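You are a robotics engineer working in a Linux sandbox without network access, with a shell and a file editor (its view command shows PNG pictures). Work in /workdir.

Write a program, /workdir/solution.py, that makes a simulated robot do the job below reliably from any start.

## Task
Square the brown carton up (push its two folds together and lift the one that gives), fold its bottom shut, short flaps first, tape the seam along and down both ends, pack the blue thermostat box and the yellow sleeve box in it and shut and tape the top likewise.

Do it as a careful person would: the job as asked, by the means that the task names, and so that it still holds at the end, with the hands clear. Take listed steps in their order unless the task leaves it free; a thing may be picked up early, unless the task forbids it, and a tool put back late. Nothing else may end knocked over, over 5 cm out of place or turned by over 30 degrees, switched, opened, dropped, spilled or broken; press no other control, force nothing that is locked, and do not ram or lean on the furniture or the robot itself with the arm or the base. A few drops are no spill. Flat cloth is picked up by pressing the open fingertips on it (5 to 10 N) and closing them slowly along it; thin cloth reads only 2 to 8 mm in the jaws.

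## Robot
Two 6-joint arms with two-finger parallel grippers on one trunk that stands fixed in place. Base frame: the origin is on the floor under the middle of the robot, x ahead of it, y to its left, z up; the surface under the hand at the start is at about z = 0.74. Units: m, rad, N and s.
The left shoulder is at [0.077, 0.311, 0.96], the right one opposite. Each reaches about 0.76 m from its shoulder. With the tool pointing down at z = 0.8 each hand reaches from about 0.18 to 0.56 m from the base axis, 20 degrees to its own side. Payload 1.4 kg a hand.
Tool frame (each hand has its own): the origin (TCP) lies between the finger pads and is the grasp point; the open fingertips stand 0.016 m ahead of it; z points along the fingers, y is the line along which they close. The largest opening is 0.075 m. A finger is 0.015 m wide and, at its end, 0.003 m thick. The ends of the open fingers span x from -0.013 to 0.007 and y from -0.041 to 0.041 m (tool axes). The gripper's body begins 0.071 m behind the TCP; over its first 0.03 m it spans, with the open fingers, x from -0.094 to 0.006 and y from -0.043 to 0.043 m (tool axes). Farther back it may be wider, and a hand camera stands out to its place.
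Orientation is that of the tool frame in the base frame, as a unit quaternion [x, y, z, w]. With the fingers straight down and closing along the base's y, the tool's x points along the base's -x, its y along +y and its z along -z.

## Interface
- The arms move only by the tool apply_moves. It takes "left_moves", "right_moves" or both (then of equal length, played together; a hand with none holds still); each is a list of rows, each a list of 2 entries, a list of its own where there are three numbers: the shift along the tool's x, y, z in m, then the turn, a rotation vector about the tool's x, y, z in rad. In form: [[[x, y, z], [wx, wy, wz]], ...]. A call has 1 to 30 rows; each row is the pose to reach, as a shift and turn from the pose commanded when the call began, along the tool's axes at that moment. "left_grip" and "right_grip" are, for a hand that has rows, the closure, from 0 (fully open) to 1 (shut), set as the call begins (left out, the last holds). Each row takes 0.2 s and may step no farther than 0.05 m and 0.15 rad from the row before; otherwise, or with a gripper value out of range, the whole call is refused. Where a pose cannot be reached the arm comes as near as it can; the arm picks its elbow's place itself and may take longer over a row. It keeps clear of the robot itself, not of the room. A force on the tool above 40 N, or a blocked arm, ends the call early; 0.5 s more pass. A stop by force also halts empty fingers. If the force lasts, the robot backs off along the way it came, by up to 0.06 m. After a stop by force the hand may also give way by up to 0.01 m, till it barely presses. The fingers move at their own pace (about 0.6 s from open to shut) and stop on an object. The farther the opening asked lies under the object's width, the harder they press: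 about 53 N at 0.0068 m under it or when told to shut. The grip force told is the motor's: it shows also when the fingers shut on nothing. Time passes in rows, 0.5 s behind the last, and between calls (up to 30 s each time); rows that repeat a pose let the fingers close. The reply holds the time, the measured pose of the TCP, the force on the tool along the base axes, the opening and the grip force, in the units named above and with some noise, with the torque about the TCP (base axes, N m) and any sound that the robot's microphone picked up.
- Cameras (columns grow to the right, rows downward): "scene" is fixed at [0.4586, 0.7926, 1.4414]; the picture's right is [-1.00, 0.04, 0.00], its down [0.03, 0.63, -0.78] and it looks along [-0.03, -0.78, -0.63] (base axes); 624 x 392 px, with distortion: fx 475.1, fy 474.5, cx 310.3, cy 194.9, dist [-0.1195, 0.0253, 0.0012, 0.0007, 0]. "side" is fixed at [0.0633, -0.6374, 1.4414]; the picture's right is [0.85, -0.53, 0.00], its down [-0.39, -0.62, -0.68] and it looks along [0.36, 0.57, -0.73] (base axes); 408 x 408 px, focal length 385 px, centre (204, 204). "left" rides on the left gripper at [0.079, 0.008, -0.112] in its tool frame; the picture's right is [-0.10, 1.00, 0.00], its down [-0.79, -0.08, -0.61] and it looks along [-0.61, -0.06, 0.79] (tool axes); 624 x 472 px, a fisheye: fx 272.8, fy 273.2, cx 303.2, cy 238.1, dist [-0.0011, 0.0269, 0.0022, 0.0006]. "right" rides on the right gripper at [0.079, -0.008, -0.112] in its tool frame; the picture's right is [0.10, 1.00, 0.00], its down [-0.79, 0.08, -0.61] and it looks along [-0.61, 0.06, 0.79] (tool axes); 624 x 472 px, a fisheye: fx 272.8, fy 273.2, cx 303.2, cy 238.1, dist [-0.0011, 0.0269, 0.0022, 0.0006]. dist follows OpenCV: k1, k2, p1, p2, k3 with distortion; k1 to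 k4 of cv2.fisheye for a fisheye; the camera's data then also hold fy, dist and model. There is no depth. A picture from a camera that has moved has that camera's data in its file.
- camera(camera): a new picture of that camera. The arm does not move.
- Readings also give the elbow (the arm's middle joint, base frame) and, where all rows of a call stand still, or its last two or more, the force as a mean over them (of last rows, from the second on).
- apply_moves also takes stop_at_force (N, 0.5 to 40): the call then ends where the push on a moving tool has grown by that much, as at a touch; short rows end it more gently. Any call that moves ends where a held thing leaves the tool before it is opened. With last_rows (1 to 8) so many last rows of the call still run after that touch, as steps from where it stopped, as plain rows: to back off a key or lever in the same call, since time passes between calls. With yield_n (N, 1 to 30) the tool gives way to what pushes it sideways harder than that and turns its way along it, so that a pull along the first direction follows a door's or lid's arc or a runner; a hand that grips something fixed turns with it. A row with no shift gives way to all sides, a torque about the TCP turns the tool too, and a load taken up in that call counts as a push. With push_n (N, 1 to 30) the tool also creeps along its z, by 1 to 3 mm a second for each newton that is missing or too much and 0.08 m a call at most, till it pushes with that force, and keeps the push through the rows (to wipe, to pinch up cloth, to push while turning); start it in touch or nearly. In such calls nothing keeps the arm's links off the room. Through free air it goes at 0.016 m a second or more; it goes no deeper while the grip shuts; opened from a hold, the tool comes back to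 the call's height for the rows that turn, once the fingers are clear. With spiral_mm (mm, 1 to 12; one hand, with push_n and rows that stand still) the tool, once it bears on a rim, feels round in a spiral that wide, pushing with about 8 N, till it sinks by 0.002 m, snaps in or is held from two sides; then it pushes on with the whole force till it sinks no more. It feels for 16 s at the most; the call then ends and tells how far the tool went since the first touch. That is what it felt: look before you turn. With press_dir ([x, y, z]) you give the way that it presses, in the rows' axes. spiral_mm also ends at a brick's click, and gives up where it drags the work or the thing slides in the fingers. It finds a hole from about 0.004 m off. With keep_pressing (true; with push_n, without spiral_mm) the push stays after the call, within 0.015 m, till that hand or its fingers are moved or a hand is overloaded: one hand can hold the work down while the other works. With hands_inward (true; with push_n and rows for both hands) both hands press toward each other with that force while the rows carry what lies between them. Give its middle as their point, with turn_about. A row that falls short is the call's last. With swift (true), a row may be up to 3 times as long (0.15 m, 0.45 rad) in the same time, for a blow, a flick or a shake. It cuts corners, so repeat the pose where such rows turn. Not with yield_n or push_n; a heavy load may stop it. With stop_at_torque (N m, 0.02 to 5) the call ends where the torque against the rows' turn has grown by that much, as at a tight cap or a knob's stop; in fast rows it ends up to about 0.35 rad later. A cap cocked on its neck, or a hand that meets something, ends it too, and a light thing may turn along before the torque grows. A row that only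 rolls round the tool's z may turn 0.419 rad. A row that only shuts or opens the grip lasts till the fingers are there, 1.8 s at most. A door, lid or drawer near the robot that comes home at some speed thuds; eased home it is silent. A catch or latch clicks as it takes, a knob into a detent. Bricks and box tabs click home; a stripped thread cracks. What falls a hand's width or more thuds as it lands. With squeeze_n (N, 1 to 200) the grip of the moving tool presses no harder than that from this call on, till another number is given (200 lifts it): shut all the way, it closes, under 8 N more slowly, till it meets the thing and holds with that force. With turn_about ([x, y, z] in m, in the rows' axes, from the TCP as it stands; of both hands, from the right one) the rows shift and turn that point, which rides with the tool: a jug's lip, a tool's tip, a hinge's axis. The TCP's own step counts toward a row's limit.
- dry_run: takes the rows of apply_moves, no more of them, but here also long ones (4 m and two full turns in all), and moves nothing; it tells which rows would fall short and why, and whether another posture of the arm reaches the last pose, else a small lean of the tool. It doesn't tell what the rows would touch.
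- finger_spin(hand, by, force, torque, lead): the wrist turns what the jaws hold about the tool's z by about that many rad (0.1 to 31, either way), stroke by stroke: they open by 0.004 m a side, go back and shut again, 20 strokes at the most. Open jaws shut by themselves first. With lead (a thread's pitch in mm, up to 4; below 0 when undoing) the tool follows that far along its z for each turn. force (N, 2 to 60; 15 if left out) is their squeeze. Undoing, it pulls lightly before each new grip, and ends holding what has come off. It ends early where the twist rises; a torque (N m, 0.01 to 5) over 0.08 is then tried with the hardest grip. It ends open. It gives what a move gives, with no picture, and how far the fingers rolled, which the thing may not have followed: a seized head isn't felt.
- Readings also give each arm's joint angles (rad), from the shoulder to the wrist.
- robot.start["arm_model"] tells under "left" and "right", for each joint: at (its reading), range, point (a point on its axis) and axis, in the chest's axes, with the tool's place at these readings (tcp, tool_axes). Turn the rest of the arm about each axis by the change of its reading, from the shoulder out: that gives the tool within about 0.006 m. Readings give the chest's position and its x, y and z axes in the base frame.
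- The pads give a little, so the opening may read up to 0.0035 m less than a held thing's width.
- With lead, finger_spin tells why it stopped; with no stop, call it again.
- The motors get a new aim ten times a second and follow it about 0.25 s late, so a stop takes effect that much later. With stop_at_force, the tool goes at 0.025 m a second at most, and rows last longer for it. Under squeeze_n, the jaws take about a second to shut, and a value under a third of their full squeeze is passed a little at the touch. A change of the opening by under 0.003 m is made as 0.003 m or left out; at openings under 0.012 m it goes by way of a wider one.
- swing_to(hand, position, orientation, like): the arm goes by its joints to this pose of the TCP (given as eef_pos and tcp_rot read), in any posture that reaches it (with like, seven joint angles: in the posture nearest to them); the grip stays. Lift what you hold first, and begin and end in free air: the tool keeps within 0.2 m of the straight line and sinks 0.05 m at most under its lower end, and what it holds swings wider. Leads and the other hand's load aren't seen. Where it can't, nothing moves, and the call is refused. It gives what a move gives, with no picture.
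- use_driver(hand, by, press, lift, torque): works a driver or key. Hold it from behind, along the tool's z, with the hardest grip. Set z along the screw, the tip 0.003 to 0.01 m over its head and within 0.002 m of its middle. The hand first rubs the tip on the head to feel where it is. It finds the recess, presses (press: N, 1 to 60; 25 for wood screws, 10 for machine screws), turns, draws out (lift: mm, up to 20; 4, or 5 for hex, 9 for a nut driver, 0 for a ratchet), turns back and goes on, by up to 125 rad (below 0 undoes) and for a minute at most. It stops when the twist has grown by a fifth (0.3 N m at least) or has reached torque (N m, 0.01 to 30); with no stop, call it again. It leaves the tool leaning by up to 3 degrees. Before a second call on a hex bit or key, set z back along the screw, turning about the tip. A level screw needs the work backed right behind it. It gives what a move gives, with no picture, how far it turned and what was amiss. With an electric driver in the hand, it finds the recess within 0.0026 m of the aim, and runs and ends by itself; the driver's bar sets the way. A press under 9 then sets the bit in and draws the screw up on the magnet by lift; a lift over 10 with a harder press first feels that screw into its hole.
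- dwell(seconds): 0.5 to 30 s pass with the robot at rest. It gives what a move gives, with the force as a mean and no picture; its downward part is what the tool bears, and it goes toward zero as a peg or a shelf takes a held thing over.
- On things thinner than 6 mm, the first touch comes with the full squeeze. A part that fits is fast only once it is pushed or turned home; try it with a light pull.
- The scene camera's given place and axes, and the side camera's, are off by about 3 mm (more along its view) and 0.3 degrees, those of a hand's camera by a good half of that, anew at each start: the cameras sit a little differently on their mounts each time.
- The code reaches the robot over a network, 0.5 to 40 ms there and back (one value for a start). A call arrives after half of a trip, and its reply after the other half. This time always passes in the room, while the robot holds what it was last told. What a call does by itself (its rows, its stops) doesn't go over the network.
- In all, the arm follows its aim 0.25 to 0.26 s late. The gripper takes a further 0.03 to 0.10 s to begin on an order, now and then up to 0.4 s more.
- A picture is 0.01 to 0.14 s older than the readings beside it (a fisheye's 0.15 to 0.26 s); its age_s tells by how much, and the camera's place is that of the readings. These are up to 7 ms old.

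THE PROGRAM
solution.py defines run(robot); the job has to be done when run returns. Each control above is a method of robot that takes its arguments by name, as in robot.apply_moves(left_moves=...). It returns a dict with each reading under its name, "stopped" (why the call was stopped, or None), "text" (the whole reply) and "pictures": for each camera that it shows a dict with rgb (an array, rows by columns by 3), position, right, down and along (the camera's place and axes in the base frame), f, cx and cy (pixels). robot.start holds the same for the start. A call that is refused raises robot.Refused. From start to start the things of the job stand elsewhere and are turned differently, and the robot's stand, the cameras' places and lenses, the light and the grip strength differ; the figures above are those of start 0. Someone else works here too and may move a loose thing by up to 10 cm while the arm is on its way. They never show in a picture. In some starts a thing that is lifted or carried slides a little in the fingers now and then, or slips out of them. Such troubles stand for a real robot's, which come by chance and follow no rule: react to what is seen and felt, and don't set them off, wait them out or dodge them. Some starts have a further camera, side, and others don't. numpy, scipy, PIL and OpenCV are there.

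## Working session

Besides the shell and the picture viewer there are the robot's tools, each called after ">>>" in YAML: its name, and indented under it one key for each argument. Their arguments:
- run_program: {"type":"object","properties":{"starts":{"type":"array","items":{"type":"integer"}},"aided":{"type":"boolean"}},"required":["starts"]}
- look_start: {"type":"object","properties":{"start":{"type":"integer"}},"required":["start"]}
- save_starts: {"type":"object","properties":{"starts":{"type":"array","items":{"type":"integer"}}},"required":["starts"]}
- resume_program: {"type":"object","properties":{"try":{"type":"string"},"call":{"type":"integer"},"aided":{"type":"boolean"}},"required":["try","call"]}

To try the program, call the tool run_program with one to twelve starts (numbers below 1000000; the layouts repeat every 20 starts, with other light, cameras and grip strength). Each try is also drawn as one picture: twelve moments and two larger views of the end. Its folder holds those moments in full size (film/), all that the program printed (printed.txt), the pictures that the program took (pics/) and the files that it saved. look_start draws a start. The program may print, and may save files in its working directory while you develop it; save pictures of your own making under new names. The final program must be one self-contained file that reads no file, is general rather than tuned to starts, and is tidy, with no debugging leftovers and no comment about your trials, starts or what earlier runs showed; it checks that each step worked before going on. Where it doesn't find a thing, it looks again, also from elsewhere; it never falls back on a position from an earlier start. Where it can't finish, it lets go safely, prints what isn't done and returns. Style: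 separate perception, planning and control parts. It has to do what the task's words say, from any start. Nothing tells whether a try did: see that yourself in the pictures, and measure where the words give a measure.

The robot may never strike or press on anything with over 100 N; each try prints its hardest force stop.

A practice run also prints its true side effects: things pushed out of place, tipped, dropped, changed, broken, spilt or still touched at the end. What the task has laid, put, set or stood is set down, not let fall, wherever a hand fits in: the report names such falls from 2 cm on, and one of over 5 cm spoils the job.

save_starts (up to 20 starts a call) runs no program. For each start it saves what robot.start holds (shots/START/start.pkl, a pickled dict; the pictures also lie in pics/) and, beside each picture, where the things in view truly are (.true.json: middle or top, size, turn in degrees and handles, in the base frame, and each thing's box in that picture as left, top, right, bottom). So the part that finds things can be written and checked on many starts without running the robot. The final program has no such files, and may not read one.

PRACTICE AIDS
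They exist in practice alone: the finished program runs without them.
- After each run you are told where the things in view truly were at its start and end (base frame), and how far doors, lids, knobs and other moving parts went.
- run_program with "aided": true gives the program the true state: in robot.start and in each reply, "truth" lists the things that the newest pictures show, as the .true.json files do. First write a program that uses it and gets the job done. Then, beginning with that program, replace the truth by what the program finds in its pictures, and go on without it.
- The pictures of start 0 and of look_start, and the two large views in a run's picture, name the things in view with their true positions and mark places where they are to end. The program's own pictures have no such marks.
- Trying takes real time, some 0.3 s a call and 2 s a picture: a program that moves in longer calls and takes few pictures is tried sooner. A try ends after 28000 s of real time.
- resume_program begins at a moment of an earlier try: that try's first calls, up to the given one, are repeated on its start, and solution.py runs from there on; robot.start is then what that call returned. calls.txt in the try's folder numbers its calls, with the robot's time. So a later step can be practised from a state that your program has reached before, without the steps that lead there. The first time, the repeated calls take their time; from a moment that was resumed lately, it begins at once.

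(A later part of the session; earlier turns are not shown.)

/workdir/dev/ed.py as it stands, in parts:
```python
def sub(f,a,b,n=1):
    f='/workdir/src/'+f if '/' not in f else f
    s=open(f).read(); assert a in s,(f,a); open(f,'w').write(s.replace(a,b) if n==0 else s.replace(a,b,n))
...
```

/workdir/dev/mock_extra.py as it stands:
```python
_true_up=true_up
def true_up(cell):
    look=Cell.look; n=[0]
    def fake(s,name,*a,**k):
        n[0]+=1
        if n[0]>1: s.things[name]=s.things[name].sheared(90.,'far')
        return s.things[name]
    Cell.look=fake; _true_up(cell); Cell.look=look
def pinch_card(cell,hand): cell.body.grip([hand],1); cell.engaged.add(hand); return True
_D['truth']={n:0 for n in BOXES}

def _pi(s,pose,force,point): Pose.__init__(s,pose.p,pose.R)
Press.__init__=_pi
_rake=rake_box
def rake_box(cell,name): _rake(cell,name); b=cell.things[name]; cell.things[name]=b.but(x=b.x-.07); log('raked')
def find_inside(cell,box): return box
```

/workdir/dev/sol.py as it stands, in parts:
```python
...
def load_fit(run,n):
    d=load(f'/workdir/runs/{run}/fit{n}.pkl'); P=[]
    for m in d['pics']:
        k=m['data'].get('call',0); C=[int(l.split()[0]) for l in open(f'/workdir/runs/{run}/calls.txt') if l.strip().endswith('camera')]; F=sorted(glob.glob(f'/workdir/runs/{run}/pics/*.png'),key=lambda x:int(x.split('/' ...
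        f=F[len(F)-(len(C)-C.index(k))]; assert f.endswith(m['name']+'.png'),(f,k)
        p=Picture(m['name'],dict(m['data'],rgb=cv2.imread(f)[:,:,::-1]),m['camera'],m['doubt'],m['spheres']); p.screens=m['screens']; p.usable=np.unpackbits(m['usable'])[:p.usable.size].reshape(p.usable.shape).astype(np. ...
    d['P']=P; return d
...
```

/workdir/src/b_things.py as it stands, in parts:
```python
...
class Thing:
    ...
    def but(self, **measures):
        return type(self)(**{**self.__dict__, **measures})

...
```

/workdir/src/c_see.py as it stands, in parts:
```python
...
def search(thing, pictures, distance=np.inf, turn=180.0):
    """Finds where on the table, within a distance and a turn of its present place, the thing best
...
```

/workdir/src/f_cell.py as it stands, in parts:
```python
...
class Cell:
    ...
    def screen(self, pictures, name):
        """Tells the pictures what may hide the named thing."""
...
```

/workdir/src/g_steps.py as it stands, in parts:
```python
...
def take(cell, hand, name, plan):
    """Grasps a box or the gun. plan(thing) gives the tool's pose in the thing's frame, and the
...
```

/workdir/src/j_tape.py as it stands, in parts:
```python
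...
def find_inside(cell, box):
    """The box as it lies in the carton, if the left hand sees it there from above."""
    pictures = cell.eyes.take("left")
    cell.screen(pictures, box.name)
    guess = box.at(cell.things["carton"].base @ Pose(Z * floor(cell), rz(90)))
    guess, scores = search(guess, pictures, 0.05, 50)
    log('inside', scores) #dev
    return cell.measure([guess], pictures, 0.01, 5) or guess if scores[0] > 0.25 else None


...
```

```bash
cd /workdir && cat src/h_carton.py src/i_flaps.py
```

```text
# ---------------------------------------------------------------------------------------------
# The job: the carton
# ---------------------------------------------------------------------------------------------

def drawn_back(cell, carton, gap=0.015):
    """The carton, as much nearer to the robot as it needs to be to keep off the leaflet."""
    if "leaflet" not in cell.things:
        return carton
    corners = cell.things["leaflet"].board.inv() @ carton.hull().corners()
    return carton.but(x=carton.x - max(0, (corners[:, 0].max() + gap) / cos(28)))


def slide_into_place(cell):
    """Drags the flat carton, with a fingertip of each hand, to where it can be worked on."""
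    body = cell.body
    goal = max((drawn_back(cell, FLAT.but(x=0.42, y=-0.145, yaw=yaw)) for yaw in (-15, -8, 0)),
               key=lambda carton: carton.x - 0.001 * carton.yaw)

    def way(carton, hand, azimuth, dip, x):
        R = frame(heading(azimuth, dip), -X)
        spots = [carton.base.toward(goal.base, share) @ [x, 0.13 * SIDE[hand], 0.009]
                 for share in np.linspace(0, 1, 5)]
        drag = 2.5 * unit(spots[-1] - spots[0])
        return ([tip_at(spots[0] + 0.05 * Z, R), tip_at(spots[0], R), pressing(spots[0], R, -7 * Z)]
                + [pressing(spot, R, drag - 7 * Z) for spot in spots[1:]]
                + [tip_at(spots[-1], R), tip_at(spots[-1] + 0.06 * Z, R)])

    def plan(carton):
        rooms = cell.rooms("carton")
        left = choose((way(carton, "left", *style)
                       for style in product((-60, -80), (60, 50, 40), (0, -0.03, 0.03, 0.07))),
                      lambda w: ease(rooms, {"left": w[1:]}), "slide the carton", 0.025)
        right = choose((way(carton, "right", *style)
                        for style in product((30, 90, 140), (75, 60), (0, 0.03, 0.06))),
                       lambda w: ease(rooms, {"left": left[1:], "right": w[1:]}),
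                       "slide the carton", 0.022)
        return from_first({"left": left, "right": right})

    for allowed in (0.02, 0.025, 0.035):
        if cell.things["carton"].moved_from(goal) < allowed:
            return
        ways = cell.approach("carton", plan, grip=1)[1]
        cell.expect(goal)
        body.move(step=0.012, rest=2, **{hand: way[:3] for hand, way in ways.items()})
        body.move(step=0.012, rest=2, **{hand: way[3:-2] for hand, way in ways.items()})
        body.move(rest=3, **{hand: way[-2:] for hand, way in ways.items()})
        cell.look("carton")
    if cell.things["carton"].moved_from(goal) > 0.04:
        raise Trouble("the flat carton does not slide")


class Folds:
    """The poses in which the edges of the fingertips bear right on the lying carton's two folds.
    Only there does a squeeze open it. 'lag' is how much higher each hand feels the table."""

    def __init__(self, carton):
        self.front = carton.base @ Pose(Y * (WIDTH * cos(carton.wall) + LENGTH) / 2)
        self.lag = dict.fromkeys(HANDS, 0.0)

    def edge(self, hand, spot, force):
        R = self.front.R @ frame(heading(-80, 37) if hand == "left" else heading(85, 45), -X)
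        tip = self.front.raised(self.lag[hand]) @ spot - 0.003 * R[:, 1] * np.sign(R[2, 1])
        return pressing(tip, R, self.front.R @ force)

    @staticmethod
    def chord(wall):
        return np.array([0, -LENGTH - WIDTH * cos(wall), CARD + WIDTH * sin(wall)])

    def left(self, push=0.0, out=0.0, down=0.0):
        return self.edge("left", [0, out, 0.0048], [0, -push, -down])

    def right(self, wall, push=0.0, out=0.0):
        chord = self.chord(wall)
        return self.edge("right", chord - out * Y, -push * unit(chord))

    def squeezing(self, walls, push):
        return {"left": [self.left(0.8 * push, down=3)], "right": [self.right(w, push) for w in walls]}

    def outside(self, wall, pose):
        """How far a pose of the right hand is outside the fold of a carton that is open so far."""
        return (pose.p - self.right(wall).p) @ self.front.R @ unit(self.chord(wall))


def set_tips_to_folds(cell):
    """Feels for the table beside the folds, and closes in on them."""
    def plan(carton):
        folds = Folds(carton)
        return {"left": folds.left(out=0.025).raised(0.04),
                "right": folds.right(carton.wall, out=0.025).raised(0.035)}, folds

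    carton, folds = cell.approach("carton", plan, grip=1)
    body, wall = cell.body, carton.wall
    touches = {"left": folds.left(out=0.018, down=2),
               "right": folds.edge("right", folds.chord(wall) * Y + [0, -0.018, 0.0042], -2 * Z)}
    body.move(step=0.012, rest=3, **{hand: [p, p.raised(-0.005)] for hand, p in touches.items()})
    folds.lag = {hand: body.pose(hand).p[2] - pose.p[2] for hand, pose in touches.items()}
    log('lag', folds.lag) #dev
    body.move(step=0.005, rest=2, left=[folds.left(0, 0.01, 1), folds.left(0, 0.002, 2)],
              right=[folds.right(wall, out=0.018), folds.right(wall, out=0.008)])
    body.move(step=0.005, rest=2, **folds.squeezing([wall], 6))
    return carton, folds


def square_up(cell):
    """Pushes the two folds together and lifts the right one. The walls are bent well past square,
    since they spring back."""
    if cell.things["carton"].wall < 5:
        slide_into_place(cell)
    flat, folds = set_tips_to_folds(cell)
    body, half, rest = cell.body, max(flat.wall, 40), flat.wall
    cell.expect(flat, flat.sheared(25.0, "near"), flat.sheared(60.0, "near"))
    body.move(step=0.008, rest=2, **folds.squeezing(np.linspace(flat.wall, half, 6), 8))
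    for push in (12, 16, 20, 24):
        if folds.outside(half, body.pose("right")) > 0.008:
            body.move(step=0.004, rest=3, **folds.squeezing([half], push))
    tell('half'); log(folds.outside(half, body.pose("right"))) #dev
    opened = cell.measure([flat.sheared(half, "near")], cell.eyes.take("scene", *HANDS), 0.01, 5)
    if opened and opened.wall > 25:
        body.move(step=0.015, **folds.squeezing(np.linspace(half, 112, 12), 3))
        body.move(step=0.005, rest=3, **folds.squeezing([116, 120, 125], 3))
        tell('far') #dev
        half, rest = 120, 62.0
    body.move(step=0.02, **folds.squeezing(np.linspace(half, rest - 2, 12), 1))
    body.move(rest=2, left=[folds.left(out=0.05).raised(0.02), folds.left(out=0.1).raised(0.08)],
              right=[folds.right(rest, out=0.04), folds.right(rest, out=0.06).raised(0.05)])
    cell.expect(flat.sheared(max(rest, 10.0), "near"))
    if cell.look("carton").wall < 45:
        raise Trouble("the carton has not opened")


def pinch_card(cell, hand):
    """Shuts a hand on a flap. Returns whether it has it."""
    cell.engaged.add(hand)
    cell.body.grip([hand], 1, rows=6)
    return 0.0012 < cell.body.opening[hand] < 0.012


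def release_card(cell, hand):
    """Opens a hand on a flap and draws it off along its fingers."""
    body = cell.body
    pose = body.pose(hand)
    body.move(grip=0.6, rest=3, **{hand: [pose]})
    body.move(step=0.012, rest=2, **{hand: [pose.backed(0.06)]})
    cell.engaged.discard(hand)


def tipping(carton, goal, first_bend, skew, along, side):
    """The right hand's poses that take the lying carton's upper flap and stand it up as the goal."""
    edge = np.array([-WIDTH * sin(carton.wall) / 2 - CARD, 0, -HEIGHT / 2 - FLAP])
    hinge = carton.pose.inv() @ carton.hinge("far")
    hand = Pose([0, along, 0.06], rx(skew) @ frame(-Z, side * Y))
    poses = []
    for angle, bend in ((0, first_bend), (20, first_bend - 17), (45, 0), (60, 0), (75, -3), (90, -5)):
        share = min(angle / 60, 1)
        R = rz(carton.yaw + share * (goal.yaw - carton.yaw)) @ ry(angle - 90)
        foot = (1 - share) * (carton.pose @ edge) + share * (goal.pose @ edge)
        poses.append(Pose(foot - R @ edge, R) @ hinge @ Pose(R=ry(bend)) @ hand)
    low = poses[0].raised(0.012 - 0.06 * sin(first_bend))
    return [low.shifted(-0.04 * carton.base.R[:, 0]), low] + poses


def stand_up(cell):
    """Takes the lying carton by its upper flap and stands it on its far end. The hand holds on."""
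    def plan(carton):
        wide, shut = cell.rooms("carton", opening=OPEN), cell.rooms("carton")
        goals = [Carton(x=0.345, y=y, yaw=yaw).sheared(carton.wall, "far")
                 for y, yaw in ((-0.08, 9), (-0.1, 6))]
        styles = list(product((32, 45, 55), (30, 15, 0, 45), (0.035, 0), (-1, 1)))
        goal, way = choose(
            ((goal, tipping(carton, goal, *style)) for goal, style in product(goals, styles)),
            lambda o: min(ease(wide, {"right": o[1][:3]}), ease(shut, {"right": o[1][3:]})),
            "stand the carton up", 0.022)
        return {"right": way[0]}, (goal, way)

    body, (goal, way) = cell.body, cell.approach("carton", plan, grip=0)[1]
    body.move(step=0.01, right=way[:3])
    if not pinch_card(cell, "right"):
        raise Trouble("the upper flap is not between the fingers")
    cell.expect(goal)
    body.move(step=0.012, turn=2.5, right=way[3:], rest=3)
    body.relax("right")
    tell('stood') #dev


def true_up(cell):
    """While the right hand holds the far flap, the left fingertip pushes the near wall along until
    the carton stays square."""
    def push(carton, wall, style, out=0.0):
        point = carton.sheared(wall, "far").walls()["left"][1] @ [0.005 + out, 0.05, 0.03]
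        return tip_at(point, carton.base.R @ frame(heading(*style), -X))

    def way(carton, goal, style):
        return [push(carton, carton.wall, style, 0.035)] + [
            push(carton, wall, style) for wall in np.linspace(carton.wall, goal, 6)]

    def plan(carton):
        if carton.lying:
            raise Trouble("the carton has not stood up")
        rooms, held = cell.rooms("carton"), [cell.body.pose("right")] * 7
        style = choose(product((-80, -65, -50), (35, 25, 45)),
                       lambda s: ease(rooms, {"left": way(carton, 115, s), "right": held}),
                       "square the carton")
        return {"left": way(carton, 90, style)[0]}, style

    if "right" not in cell.engaged:
        take_long_flap(cell, "right")
    (carton, style), goal = cell.approach("carton", plan, 1, HANDS), 96.0
    for _ in range(5):
        if carton.wall > 87:
            break
        cell.expect(carton.sheared(max(carton.wall, 80), "far"))
        cell.body.move(step=0.01, rest=3, left=way(carton, goal, style))
        tell(f'pushed {goal:.0f}') #dev
        cell.body.move(step=0.012, rest=2, left=way(carton.sheared(75, "far"), goal, style)[::-1])
        carton = cell.look("carton")
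        goal = min(goal + 4 + 1.5 * (90 - carton.wall), 133)
    if carton.wall < 78:
        raise Trouble("the carton does not stay square")
    release_card(cell, "right")
    tell('free') #dev


def stand_bottom_up(cell):
    if cell.things["carton"].lying:
        stand_up(cell)
    true_up(cell)


def between_tips(hand, pivot, yaw, pitch, force=0.0, out=0.0):
    """A fingertip on the carton's end wall, on the line along the seam through a pivot."""
    outward = rz(yaw) @ Y * SIDE[hand]
    R = rz(yaw) @ ry(-pitch) @ frame([0, -SIDE[hand], -1], -X)
    return pressing(pivot + outward * (LENGTH / 2 + 0.004 + out), R, -force * outward)


def squeezing_way(hand, stages):
    """A hand's poses that squeeze the carton, take it through stages (pivot, yaw, pitch) and let
    it go."""
    way = [between_tips(hand, *stages[0], 0, out) for out in (0.035, 0.005)]
    for a, b in zip(stages, stages[1:]):
        way += [between_tips(hand, *[u + share * (v - u) for u, v in zip(a, b)], 7)
                for share in (0, 0.33, 0.67)]
    return way + [between_tips(hand, *stages[-1], *push) for push in ((7, 0), (0, 0.003), (0, 0.035))]


def squeeze_along(cell, options, goal, *others):
    """Takes the carton between two fingertips to a goal. options(carton) gives lists of stages,
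    from which each hand picks its own. Returns what the carton has become."""
    def plan(carton):
        rooms = cell.rooms("carton")
        return from_first({hand: choose((squeezing_way(hand, stages) for stages in options(carton)),
                                        lambda way: ease(rooms, {hand: way}),
                                        "take the carton between them", 0.012) for hand in HANDS})

    body, ways = cell.body, cell.approach("carton", plan, grip=1)[1]
    cell.expect(goal, *others)
    body.move(step=0.006, rest=2, **{hand: way[:3] for hand, way in ways.items()})
    body.move(step=0.01, turn=3, rest=2, **{hand: way[3:-2] for hand, way in ways.items()})
    tell('rolled') #dev
    body.move(step=0.008, rest=2, **{hand: way[-2:] for hand, way in ways.items()})
    return cell.look("carton")


def roll(cell, spot, landed, goal, goal_spot, *others):
    """Takes the carton by a spot on the near side of its end walls, and rolls it a quarter turn
    away from the robot; its weight swings it the way that the hands turn. Then it is slid from
    where it has landed to its goal."""
    def options(carton):
        first, down, last = carton.pose @ spot, landed.pose @ goal_spot, goal.pose @ goal_spot
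        corners = (carton.hull().corners() - first) @ carton.base.R
        radius = np.hypot(corners[:, 0].max(), corners[:, 2].min())
        ready = np.array([np.clip(first[0], 0.365, 0.39), down[1], first[2]])
        high = np.array([down[0] - 0.42 * radius, down[1], TABLE + radius + 0.01])
        return [[(first, carton.yaw, pitch), (ready, 0, 52 - spared), (high, 0, 20),
                 (high, 0, spared - 12), ((high + down) / 2 + 0.005 * Z, 0, spared - 12),
                 (down, 0, spared - 12), (last, goal.yaw, 5)]
                for spared in (0, 4, 8) for pitch in (52 - spared, 38, 24, 10)]

    return squeeze_along(cell, options, goal, *others)


def shift(cell, **place):
    """Slides the upright carton to a place, unless it is about there."""
    goal = drawn_back(cell, cell.things["carton"].but(**place))
    if goal.moved_from(cell.things["carton"]) > 0.025:
        squeeze_along(cell, lambda carton: [
            [(c.pose @ [0, 0, 0.015], c.yaw, pitch) for c in (carton, goal)]
            for pitch in (10, 24, -5)], goal)


PACKING_PLACE = {"x": 0.365, "y": -0.005, "yaw": 20.0}


def turn_over(cell):
    """Rolls the carton from its top flaps onto its side, and from there onto its taped bottom."""
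    carton = cell.things["carton"]
    lying = drawn_back(cell, Carton(lying=True, under=90.0, x=0.43, y=-0.05))
    upright = drawn_back(cell, Carton(under=90.0, x=0.42, y=-0.05))
    goal = drawn_back(cell, upright.but(**PACKING_PLACE))
    if carton.under < 45:
        carton = roll(cell, [-0.04, 0, -0.009], lying, lying, [0.04, 0, 0.009], upright)
    if carton.lying:
        carton = roll(cell, [0, 0, 0.033], upright, goal, [0, 0, 0.033])
    if not carton.upright:
        raise Trouble("the carton has not rolled over")


# Flaps

LONG_FLAP = {"left": "near", "right": "far"}
BENT, CREASED = 25.0, 44.0
TRACK = 0.015
BAR_DIP = 54
BAR_TIP, BAR_HEEL = np.array([-0.004, 0, 0.016]), np.array([-0.09, 0, -0.052])


def creasing_ways(carton, pitch):
    """Both hands' poses that bend the short flaps in and let them up again. The fingers' sloping
    sides meet the flaps' edges and so press the carton down, which keeps it from shearing."""
    def on_flap(hand, bend):
        lean = np.interp(bend, (0, 30, 95), (-5, 5, 25))
        out = np.interp(bend, (0, 25), (0.009, 0.005))
        flap = carton.flap(hand, bend)
        R = carton.rim.R @ ry(-pitch) @ rx(-SIDE[hand] * lean) @ DOWN
        return pressing(flap @ [out, 0, 0.06], R, -flap.R[:, 0] * 3 * max(bend, 0) / 90)

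    bends = (-22, -5, 10, 25, 40, 55, 70, 85, 98, 70, 45, 25)
    return {hand: [on_flap(hand, bend) for bend in bends] for hand in HANDS}


def short_flap_ways(carton, azimuth, pitch):
    """Both fingertips' poses that fold the short flaps; then the right fingers' sloping edge slides
    on until it lies across both, and the left tip leaves."""
    rim = carton.rim
    tools = {"left": rim.R @ ry(-pitch) @ rx(-32) @ DOWN,
             "right": rim.R @ frame(heading(azimuth, BAR_DIP), Z)}

    def on_flap(hand, bend, radius):
        flap = carton.flap(hand, bend)
        point = flap @ [0.006, 0, radius] + rim.R[:, 0] * TRACK
        return pressing(point, tools[hand], -flap.R[:, 0] * 3.5 * max(bend, 0) / 90)

    def across(y, height, force):
        pose = Pose(rim @ [TRACK, y, height] - tools["right"] @ BAR_TIP, tools["right"])
        return Press(pose, -force * Z, pose @ ((BAR_TIP + BAR_HEEL) / 2))

    right = [on_flap("right", bend, 0.06) for bend in np.linspace(carton.right - 25, 88, 9)]
    left = [on_flap("left", bend, np.interp(bend, (50, 88), (0.06, 0.035)))
            for bend in np.linspace(carton.left - 25, 88, 9)]
    right += [across(-0.04, 0.005, 2), across(0.042, 0.005, 2)] + [across(0.042, -0.002, 6)] * 2
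    right += [across(0.052, -0.002, 6)]
    left += [on_flap("left", 103, 0.029)] * 3
    left += [on_flap("left", 60, 0.03).raised(0.01), on_flap("left", 0, 0.05).shifted(0.04 * rim.R[:, 1])]
    return {"left": left, "right": right}


def flap_grip(carton, hand, bend, pitch, lead=0, back=0.0):
    """The pose in which a hand holds its long flap by the end. With a lead, the hand is rolled
    ahead of the flap."""
    R = ry(-lead) @ frame([0, cos(pitch), -sin(pitch)], -SIDE[hand] * Z)
    return (carton.flap(LONG_FLAP[hand], bend) @ Pose([0, -0.092, 0.054], R)).backed(back)


def long_flap_way(carton, hand, pitch, lead):
    """Poses that take a long flap, crease it and bring it back to about where it will rest."""
    bend = getattr(carton, LONG_FLAP[hand])
    way = [flap_grip(carton, hand, bend, pitch, max(lead - bend, 0), back) for back in (0.05, 0)]
    return way + [flap_grip(carton, hand, max(further, bend), pitch)
                  for further in (25, 38, 52, 66, 82, 62, CREASED)]


def crease_short_flaps(cell):
    """Gives the short flaps a first bend. Once they lean inward, they keep the carton square."""
    def plan(carton):
        rooms, options = cell.rooms("carton"), (creasing_ways(carton, pitch) for pitch in (18, 25, 32))
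        return from_first(choose(options, lambda o: ease(rooms, o), "crease the short flaps"))

    carton, ways = cell.approach("carton", plan, grip=1)
    if carton.wall < 82:
        true_up(cell)
        carton, ways = cell.approach("carton", plan, grip=1)
    cell.expect(carton.but(wall=90.0, left=48.0, right=48.0))
    cell.body.move(step=0.009, rest=2, **ways)
    carton = cell.look("carton")
    if min(carton.left, carton.right) < BENT:
        raise Trouble("the short flaps have not been creased")


def fold_short_flaps(cell):
    """Folds the short flaps and leaves the right hand lying across them."""
    def plan(carton):
        rooms = cell.rooms("carton")
        options = (short_flap_ways(carton, *style) for style in product((90, 96), (12, 0)))
        return from_first(choose(options, lambda o: ease(rooms, o), "fold the short flaps", 0.015))

    carton, ways = cell.approach("carton", plan, grip=1)
    cell.things["carton"] = carton.but(left=90.0, right=90.0)
    cell.engaged.add("right")
    cell.body.move(step=0.009, rest=2, **ways)
    tell('bar') #dev
    if cell.body.pose("right").p[2] > ways["right"][-1].p[2] + 0.02:
        raise Trouble("the short flaps have not gone down")


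def take_long_flap(cell, hand):
    """Grips the hand's long flap. Returns the poses that crease it, and the hand's pitch."""
    def plan(carton):
        wide, shut = cell.rooms("carton", opening=OPEN), cell.rooms("carton")
        pitches = (20, 15, 25, 10, 30, 5) if hand == "left" else (30, 35, 25, 40, 20, 45)
        way, pitch = choose(
            ((long_flap_way(carton, hand, pitch, lead), pitch)
             for pitch, lead in product(pitches, (0, 15, 22))),
            lambda o: min(ease(wide, {hand: o[0][:2]}), ease(shut, {hand: o[0][2:]})),
            f"fold the {LONG_FLAP[hand]} flap", 0.018)
        return {hand: way[0]}, (way, pitch)

    way, pitch = cell.approach("carton", plan, grip=0)[1]
    cell.body.move(step=0.01, **{hand: way[:2]})
    if not pinch_card(cell, hand):
        raise Trouble(f"the {LONG_FLAP[hand]} flap is not between the fingers")
    return way[2:], pitch


def crease_long_flap(cell, hand, way):
    cell.expect(cell.things["carton"].but(**{LONG_FLAP[hand]: CREASED}))
    cell.body.move(step=0.01, turn=5, rest=4, **{hand: way[:-2]})
    tell('down') #dev
    cell.body.move(step=0.01, turn=5, **{hand: way[-2:]})
    if cell.body.opening[hand] < 0.0012:
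        raise Trouble(f"the {LONG_FLAP[hand]} flap has slipped out of the fingers")
    cell.alternatives = []


def carry(cell, place, pitch):
    """Slides the carton to a place by its near flap, which the left hand holds."""
    carton = cell.things["carton"]
    start, end = (flap_grip(c, "left", CREASED, pitch) for c in (carton, carton.at(place)))
    cell.expect(carton.at(place))
    cell.body.move(step=0.012, turn=3, rest=3, left=[start.raised(0.004), end.raised(0.004), end])


def fold_flaps(cell):
    """Folds the short flaps, creases the long ones over them, and brings the carton to where its
    seam can be taped."""
    body = cell.body
    if cell.things["carton"].near < BENT:
        fold_short_flaps(cell)
    way, pitch = take_long_flap(cell, "left")
    body.move(step=0.01, turn=5, left=way[:2], rest=2)
    if "right" in cell.engaged:
        bar = body.pose("right")
        body.move(step=0.015, right=[bar.raised(0.02), bar.backed(0.12).raised(0.02)])
        cell.engaged.discard("right")
    crease_long_flap(cell, "left", way[2:])
    crease_long_flap(cell, "right", take_long_flap(cell, "right")[0])
    release_card(cell, "right")
    tell('far up') #dev
    cell.rest("right")
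    carry(cell, taping_place(cell, pitch), pitch)
    release_card(cell, "left")
    tell('carried') #dev
    rim = cell.things["carton"].rim
    cell.go_to_view("right", rim.p, rim @ [-0.03, -0.27, 0.13])
    carton = cell.look("carton")
    if min(carton.near, carton.far) < BENT:
        raise Trouble("the long flaps have not been creased")
```

```bash
cd /workdir; cat dev/build.sh; cat dev/lg; cat dev/sp; ls runs; df -h . | tail -1; nproc
```

```text
#!/bin/bash
# build.sh [last step or -] [step rundirs...]  -> development build (resumes at that step in whichever run matches)
cd /workdir; L=${1:--}; [ "$L" = - ] && L=None; S=$2; shift; shift
( cat src/[a-z]_*.py; echo "LAST=$L"; if [ -n "$S" ]; then echo "RESUME=('$*'.split(),$S)"; for d in $*; do echo $d $(grep "== step $S " runs/$d/log.txt) >&2; done; else echo "RESUME=None"; fi ) > solution.py
#!/bin/bash
# lg RUNDIR [from step] [regex]
sed -n "/== step ${2:-0} /,\$p" /workdir/runs/$1/log.txt | grep -E "${3:-.}" | cut -c1-${W:-190}
#!/bin/bash
rm -f /workdir/v/a.png; ( echo "exec(open('/workdir/dev/sol.py').read())"; cat ) > /tmp/s2.py; OMP_NUM_THREADS=1 python3 /tmp/s2.py "$@"
002_start6
003_start10
004_start19
005_start19
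006_start19
007_start19
008_start19
009_start19
010_start19
011_start19
012_start19
013_start19
014_start19
015_start19
016_start19
017_start19
018_start19
019_start19
020_start19
021_start19
022_start19
023_start19
024_start19
025_start19
026_start19
027_start19
028_start19
029_start19
030_start19
031_start19
032_start19
033_start19
034_start19
035_start19
036_start19
037_start19
038_start19
039_start19
040_start19
041_start19
042_start19
043_start1
043_start10
043_start11
043_start13
043_start18
043_start21
044_start12
044_start19
044_start4
044_start7
045_start19
046_start19
047_start19
048_start4
049_start4
050_start12
051_start19
052_start19
053_start19
054_start19
055_start19
056_start19
057_start19
058_start19
059_start19
060_start19
061_start19
062_start19
063_start19
064_start19
065_start0
065_start12
065_start4
065_start7
066_start0
066_start12
066_start7
067_start12
068_start12
/dev/vda        252G  4.6G   77G   6% /
2
```

```bash
cd /workdir && cat dev/sol.py; cat dev/mock3.py | head -80; W=200 dev/lg 066_start7 11 '^T|^#|!!|TEXT|==|choose|lean|inside' | head -50
```

```text
# loads the built solution for offline use:  exec(open('/workdir/dev/sol.py').read())
import os,pickle,glob,json,time
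os.makedirs('/tmp/w',exist_ok=True); os.chdir('/tmp/w')
exec(compile(open('/workdir/solution.py').read(),'/workdir/solution.py','exec'))
_s=open('/workdir/dev/lib.py').read(); exec(_s[_s.index('def rq('):])
def log(*a): print(*a)
def load(f): return _U(open(f,'rb')).load()
def load_fit(run,n):
    d=load(f'/workdir/runs/{run}/fit{n}.pkl'); P=[]
    for m in d['pics']:
        k=m['data'].get('call',0); C=[int(l.split()[0]) for l in open(f'/workdir/runs/{run}/calls.txt') if l.strip().endswith('camera')]; F=sorted(glob.glob(f'/workdir/runs/{run}/pics/*.png'),key=lambda x:int(x.split('/')[-1].split('_')[0]))
        f=F[len(F)-(len(C)-C.index(k))]; assert f.endswith(m['name']+'.png'),(f,k)
        p=Picture(m['name'],dict(m['data'],rgb=cv2.imread(f)[:,:,::-1]),m['camera'],m['doubt'],m['spheres']); p.screens=m['screens']; p.usable=np.unpackbits(m['usable'])[:p.usable.size].reshape(p.usable.shape).astype(np.float32); P.append(p)
    d['P']=P; return d
def show_fits(items,cols=3,scale=.8,only=None):
    ims=[]
    for run,n in items:
        d=load_fit(run,n)
        ims+=[label(draw(p,d['thing'].blocks(),c,scale,mask=False),f"{run[:3]}/{run.split('start')[1]} fit{n} {p.name}") for p,c in zip(d['P'],d['cameras']) if not only or p.name in only]
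    sheet(ims,cols)

def why(rooms, ways):
    B=[]
    for h,way in ways.items():
        r=rooms[h]; q=np.array([r.arm.joints(p) for p in way]); M=np.minimum(q-JOINT_LOW,JOINT_HIGH-q); i,j=np.unravel_index(M.argmin(),M.shape)
        C,R=r.arm.spheres(q,r.tool_spheres); B.append((C,R)); o=f'{h}: margin {M.min():.2f} (pose {i} joint {j})'
        G={'shelf':SHELF.distance(C)-R,'table':C[...,2]-TABLE+.025-R}
        Ci,Ri=r.true_and_reckoned(q)[1]; G['mastI']=MAST_ZONE.distance(Ci)-Ri; G['shelfI']=SHELF.distance(Ci)-Ri
        if r.blocks: G['blocks']=np.min([b.distance(C) for b in r.blocks],axis=0)-R
        for n,g in G.items(): i,j=np.unravel_index(g.argmin(),g.shape); o+=f' {n} {g.min():.3f} (p{i} s{j})'
        print(o)
    if len(B)==2:
        (a,ra),(b,rb)=B; d=np.linalg.norm(a[:,:,None]-b[:,None],axis=-1)-ra[:,None]-rb; print('arms %.3f'%d.min(),np.unravel_index(d.argmin(),d.shape))

def tape_why(cell,carton):
    held = Gun(origin=Pose()).at(WORKING_GRASP.inv())
    rooms = {"left": cell.room("left", ["carton"], 0.0, alone=True), "right": cell.room("right", ["carton"], 0.022, held, alone=True)}
    first = roller_way(carton, held, [WAITING, ONTO_FIRST_END[0], FIRST_HALF[-2]])
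    last = roller_way(carton, held, [*SECOND_HALF[:2], SECOND_HALF[4], SECOND_HALF[-1], *CUTTING, *LEAVING])
    left = [holding(carton, 0.075)] + [holding(carton, 0)] * 2 + [keeping(carton, 0)] * len(last)
    why(rooms, {"left": left, "right": first + last})
    q={h:np.array([rooms[h].arm.joints(p) for p in w]) for h,w in {"left": left, "right": first + last}.items()}
    print('  between',rooms['left'].gap_to(q['left'],rooms['right'],q['right']))
"""offline check of planning: perfect arms, perfect sight.  mock3.py STARTS"""
import sys,pickle,numpy as np,os,json,time
from scipy.spatial.transform import Rotation as Rot
L=json.load(open('/workdir/dev/layouts.json')); src=open('/workdir/solution.py').read()
def one(a):
    d=f'/tmp/mock/{a}'; os.system(f'rm -rf {d}'); os.makedirs(d); os.chdir(d)
    ns={}; exec(compile(src,'/workdir/solution.py','exec'),ns); ns['RESUME']=None; Pose=ns['Pose']; lay=L[str(a)]; cellbox=[]; low={}
    class M:
        class Refused(Exception): pass
        def __init__(s):
            s.start=pickle.load(open(f'/workdir/shots/{a}/start.pkl','rb')); s.cur={k:v for k,v in s.start.items() if k!='pictures'}; s.cur.update(text='heard: rip snap',stopped=None)
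        def apply_moves(s,**k):
            Q={}
            for h in('left','right'):
                Q[h]=np.delete(s.cur[h+'_joint angles'],2)[None]
                if h+'_moves' in k:
                    P=Pose(s.cur[h+'_eef_pos'],Rot.from_quat(s.cur[h+'_tcp_rot']).as_matrix()); W=[P@Pose(d,Rot.from_rotvec(w).as_matrix()) for d,w in k[h+'_moves']]
                    for u,v in zip([P]+W,W):
                        dd,aa=u.apart(v); assert dd<.05 and aa<8.59,('row',dd,aa)
                    Q[h]=np.array([ns['IDEAL'][h].joints(x) for x in W]); q=Q[h][-1]; P=W[-1]; m=ns['joint_margin'](Q[h]).min(); low['margin']=min(low.get('margin',(9,)),(round(m,2),ns['_D']['k']))
                    s.cur[h+'_eef_pos']=list(P.p); s.cur[h+'_tcp_rot']=Rot.from_matrix(P.R).as_quat().tolist(); s.cur[h+'_joint angles']=[q[0],q[1],0,*q[2:]]
                    if h+'_grip' in k:
                        w=.075*(1-k[h+'_grip'])
                        if w<.01 and cellbox:
                            c=cellbox[0]
                            if c.held[h]: w=s.cur[h+'_gripper_width']
                            elif s.cur[h+'_gripper_width']>.02:
                                for n,t in c.things.items():
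                                    if min(b.distance(c.body.arms[h].tool(q).p) for b in t.solids())<.004: w=max(w,.054 if 'box' in n else .022 if 'gun' in n else .003)
                        s.cur[h+'_gripper_width']=w
                    s.cur['clock']+=.2*len(W)*(h=='left' or 'left_moves' not in k)
            if cellbox:
                c=cellbox[0]; S={}
                for h in Q:
                    r=c.room(h,[n for n in c.things if n!='leaflet'],alone=True); r.blocks=c.things['leaflet'].solids() if 'leaflet' in c.things else []
                    low['fixed']=min(low.get('fixed',(9,)),(round(r.gap(Q[h],0).min(),3),ns['_D']['k'],h)); S[h]=r.arm.spheres(Q[h],r.tool_spheres)
                (A,ra),(B,rb)=S.values(); low['arms']=min(low.get('arms',(9,)),(round((np.linalg.norm(A[:,:,None]-B[:,None],axis=-1)-ra[:,None]-rb).min(),3),ns['_D']['k']))
            s.cur['clock']+=.5; return dict(s.cur)
        def camera(s,camera): return dict(pictures={camera:{}})
        def dwell(s,seconds): return dict(s.cur)
    def put(cell,n,t): x,y,yaw=lay[n]; cell.things[n]=t.but(x=x,y=y,yaw=yaw)
    def survey(cell): cellbox.append(cell); put(cell,'carton',ns['FLAT']); put(cell,'leaflet',ns['Leaflet']())
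    def calibrate(cell):
        if os.environ.get('ERR'):
          rng=np.random.default_rng([int(os.environ['ERR']),int(a)])
          for h in ('right','left'): cell.body.arms[h]=ns['Arm'](h,ns['ARM_DOUBTS']*np.clip(rng.normal(size=15),-2,2)); ns['log']('cal',h,cell.body.arms[h].offsets*57.3)
        if os.environ.get('CAL'):
          for h in ('right','left'):
            cell.rest(ns['OTHER'][h]); P,_=ns['viewpoints'](cell.room(h),cell.eyes.mounts[h],cell.things['carton'].pose.p,far=.45 if h=='left' else .36,steepness=32); ns['log']('views',len(P))
            for q in ns['spread_out'](P,cell.body.q[h],5): cell.travel(h,q)
    def find_things(cell):
        put(cell,'tape gun',ns['Gun']()); cell.unknown=[]
        for n,c in ns['BOXES'].items(): put(cell,n,ns['Box'](name=n,colour=c))
    ns['STEPS'][:3]=[survey,calibrate,find_things]; C=ns['Cell']
    ns['ATTEMPTS']=1; C.look=lambda s,name,*a,**k: s.things[name]; C.measure=lambda s,t,*a,**k: t[0]; C.seek=C.measure; ns['Eyes'].take=lambda s,*n:[]
    ns['feel_and_look']=lambda cell,h,*a,**k: cell.held[h]
    if os.path.exists('/workdir/dev/mock_extra.py'): exec(open('/workdir/dev/mock_extra.py').read(),ns)
    t=time.time(); ns['run'](M()); print('start',a,ns['_D']['k'],'calls',round(ns['_D']['clock']),'s robot',round(time.time()-t),'s cpu',low,flush=True)
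if __name__=='__main__':
    import multiprocessing as mp
    A=sys.argv[1:] if sys.argv[1]!='all' else range(20)
    with mp.Pool(2,maxtasksperchild=1) as p: p.map(one,A,1)
== step 11 pack at call 295 t=518 real=576
choose take the yellow sleeve box  0.044
# [299] fit49 yellow q=1.00 sc1/1 le66/66 x=0.494 y=0.204 yaw=-1 sd2.6 err [-0.  0.  0.] yaw -0.5 tilt 0
choose take the yellow sleeve box  0.044
   TEXT ['stopped in row 8 (left hand): the held thing left the tool; the commanded pose is now the measured one']
!! retry a move stopped: stopped in row 8 (left hand): the held thing left the tool; the commanded pose is now the measured one
# [310] fit50 yellow q=1.00 le47/47 sc0/0 si6/6 x=0.489 y=0.173 yaw=-10 sd2.7 err [-2.  2.  0.] yaw -1.1 tilt 0
choose move the yellow sleeve box  0.015
choose move the yellow sleeve box  0.015
# [313] fit51 yellow q=1.00 sc1/1 le66/66 x=0.491 y=0.171 yaw=-10 sd2.5 err [-0. -0.  0.] yaw -0.9 tilt 0
choose move the yellow sleeve box  0.015
# [318] fit52 yellow q=1.00 le39/39 x=-0.000 y=-0.000 z=0.034 yaw=180 pitch=-0 sd1.2 err [ 1.  1. -4.] yaw -0.6 tilt 1
# [324] fit53 yellow q=1.00 sc0/0 le65/65 x=0.496 y=0.203 yaw=-1 sd2.6 err [1. 2. 0.] yaw -0.7 tilt 0
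choose take the yellow sleeve box  0.044
# [331] fit54 yellow q=1.00 sc1/1 le66/66 x=0.495 y=0.201 yaw=-1 sd2.6 err [0. 0. 0.] yaw -1.0 tilt 0
choose take the yellow sleeve box  0.044
# [338] fit55 carton q=0.94 sc15/15 le64/68 ri58/63 x=0.363 y=-0.007 yaw=19 near=3 left=-1 far=-1 right=1 sd2.4  f[-2 -1  0] n[-2  1  0] l[-1  0  0] r[-2 -1  0] | bbf=90 fbf=90 lbf=90 lw=90 rbf=90
# [339] fit56 yellow q=1.00 le40/40 x=0.000 y=0.000 z=0.032 yaw=180 pitch=-0 sd1.1 err [ 0.  1. -1.] yaw -0.4 tilt 14
T [341] in [0.437, 0.02, 0.792] -70.0 90 bbf=90 fbf=90 lbf=90 lw=90 rbf=90 rw=90
T [344] out [0.436, 0.02, 0.792] -70.0 90 bbf=90 fbf=90 lbf=90 lw=90 rbf=90 rw=90
# [346] fit57 yellow q=0.62 le23/37 ri0/0 x=0.368 y=-0.013 yaw=-72 sd3.7 err [ 4. -2.  0.] yaw -0.8 tilt 0
choose take the blue thermostat box  0.018
# [349] fit58 blue t q=1.00 sc0/0 le53/53 x=0.344 y=0.176 yaw=-0 sd2.6 err [-1.  1.  0.] yaw -1.2 tilt 0
!! retry the arms have no room to take the blue thermostat box
!! retry the arms have no room to reach the blue thermostat box
!! retry the arms have no room to reach the blue thermostat box
!! Trouble('the arms have no room to reach the blue thermostat box') 
```

```bash
cd /workdir && python3 - <<'E'
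exec(open('dev/ed.py').read())
sub('src/j_tape.py','''    pictures = cell.eyes.take("left")
    cell.screen(pictures, box.name)
    guess = box''','''    pictures = cell.eyes.take("left")
    guess = box''')
E
cat dev/ed.py; dev/build.sh -; dev/sp <<'E'
d=load_fit('066_start7',57); P=d['P'][:1]; t=d['thing']
for scr in (P[0].screens,[]):
    P[0].screens=scr
    for col in ('yellow','blue'):
        g,s=search(t.but(colour=col,x=t.x+.01,yaw=t.yaw+10),P,.05,50); print(col,s,g.x,g.y,g.yaw,t.x,t.y,t.yaw)
E
```

```text
def sub(f,a,b,n=1):
    f='/workdir/src/'+f if '/' not in f else f
    s=open(f).read(); assert a in s,(f,a); open(f,'w').write(s.replace(a,b) if n==0 else s.replace(a,b,n))
def between(f,a,b,new):
    """replace from marker a up to (not including) marker b (None = end)"""
    f='/workdir/src/'+f if '/' not in f else f
    s=open(f).read(); i=s.index(a); j=len(s) if b is None else s.index(b,i+1); open(f,'w').write(s[:i]+new+s[j:])
yellow [0.] 0.3778886703942502 -0.012989765137445432 -61.818880886213236 0.3678886703942502 -0.012989765137445432 -71.81888088621324
blue [0.] 0.3778886703942502 -0.012989765137445432 -61.818880886213236 0.3678886703942502 -0.012989765137445432 -71.81888088621324
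yellow [1.] 0.36146246167019336 -0.013263980334170894 -66.16891817081836 0.3678886703942502 -0.012989765137445432 -71.81888088621324
blue [-0.775] 0.35893149116873524 0.031560466671123756 -62.466854496289585 0.3678886703942502 -0.012989765137445432 -71.81888088621324
```

```bash
cd /workdir && dev/build.sh - 11 066_start0 066_start7 066_start12
```

```text
066_start0 == step 11 pack at call 278 t=505 real=570
066_start7 == step 11 pack at call 295 t=518 real=576
066_start12 == step 11 pack at call 278 t=495 real=565
```

>>> resume_program:
  try: "066_start0"
  call: 278
  aided: true

```text
start 0: the program ran to its end; ended at 622 s after 69 calls; force stops 1, the hardest at 51 N; side effects: none; picture: runs/069_start0/film.png
truly, at the start (base frame, m): brown carton middle [0.388, -0.127, 0.742], turned -91.0 degrees; blue thermostat box middle [0.464, 0.097, 0.76], turned -64.0 degrees; brown carton inside top [0.344, -0.127, 0.818], turned -91.0 degrees; yellow sleeve box middle [0.576, 0.274, 0.76], turned 14.0 degrees; brown carton left bottom flap middle [0.304, -0.096, 0.748], turned to 0.0 degrees (shut 90.0, open 0.0); brown carton front bottom flap middle [0.3, -0.126, 0.742], turned to 0.0 degrees (shut 90.0, open 0.0); brown carton left wall middle [0.389, -0.097, 0.748], turned to 2.0 degrees (shut 90.0, open 0.0); brown carton left top flap middle [0.474, -0.098, 0.748], turned to 0.0 degrees (shut 90.0, open 0.0); brown carton back bottom flap middle [0.298, -0.276, 0.751], turned to 0.0 degrees (shut 90.0, open 0.0); brown carton front top flap middle [0.477, -0.128, 0.742], turned to 0.0 degrees (shut 90.0, open 0.0); brown carton back wall middle [0.387, -0.277, 0.751], turned to 178.0 degrees (shut 90.0, open 0.0); brown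 carton right wall middle [0.387, -0.308, 0.744], turned to 2.0 degrees (shut 90.0, open 0.0); brown carton back top flap middle [0.476, -0.278, 0.751], turned to 0.0 degrees (shut 90.0, open 0.0)
truly, at the end (base frame, m): brown carton middle [0.458, 0.002, 0.792], turned -97.0 degrees; blue thermostat box middle [0.379, 0.009, 0.807], turned -97.0 degrees; brown carton inside top [0.381, 0.012, 0.748], turned -97.0 degrees; brown carton front top flap middle [0.458, 0.002, 0.881], turned to -1.3 degrees (shut 90.0, open 0.0); brown carton back top flap middle [0.304, 0.015, 0.881], turned to 0.1 degrees (shut 90.0, open 0.0); brown carton right top flap middle [0.371, -0.06, 0.84], turned to 89.0 degrees (shut 90.0, open 0.0); brown carton left top flap middle [0.392, 0.084, 0.862], turned to 52.5 degrees (shut 90.0, open 0.0); brown carton left wall middle [0.394, 0.114, 0.792], turned to 87.4 degrees (shut 90.0, open 0.0); brown carton right wall middle [0.368, -0.098, 0.792], turned to 87.4 degrees (shut 90.0, open 0.0); brown carton back wall middle [0.304, 0.015, 0.792], turned to 92.6 degrees (shut 90.0, open 0.0); brown carton left bottom flap middle [0.391, 0.076, 0.745], turned to 89.7 degrees (shut 90.0, open 0.0); brown carton front bottom flap middle [0.42, 0.007, 0.742], turned to 90.0 degrees (shut 90.0, open 0.0); brown carton back bottom flap middle [0.342, 0.01, 0.742], turned to 90.0 degrees (shut 90.0, open 0.0); leaflet middle [0.754, -0.216, 0.873], turned -107.0 degrees
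truly, parts that move: brown carton left bottom flap turns from 90 (shut) to 0 (open) degrees: 0 at the start, 0 to 99.6 on the way, 89.7 at the end; brown carton front bottom flap turns from 90 (shut) to 0 (open) degrees: 0 at the start, -1.5 to 90.1 on the way, 90 at the end; brown carton left wall turns from 90 (shut) to 0 (open) degrees: 2 at the start, 2 to 133 on the way, 87.4 at the end; brown carton left top flap turns from 90 (shut) to 0 (open) degrees: 0 at the start, -1.7 to 91.3 on the way, 52.5 at the end; brown carton back bottom flap turns from 90 (shut) to 0 (open) degrees: 0 at the start, -23.3 to 90.1 on the way, 90 at the end; brown carton front top flap turns from 90 (shut) to 0 (open) degrees: 0 at the start, -2.6 to 12.5 on the way, -1.3 at the end; brown carton back wall turns from 90 (shut) to 0 (open) degrees: 178 at the start, 47 to 178 on the way, 92.6 at the end; brown carton right wall turns from 90 (shut) to 0 (open) degrees: 2 at the start, 2 to 133 on the way, 87.4 at the end
failed in fold_flaps Trouble('the arms have no room to fold the short flaps')
```

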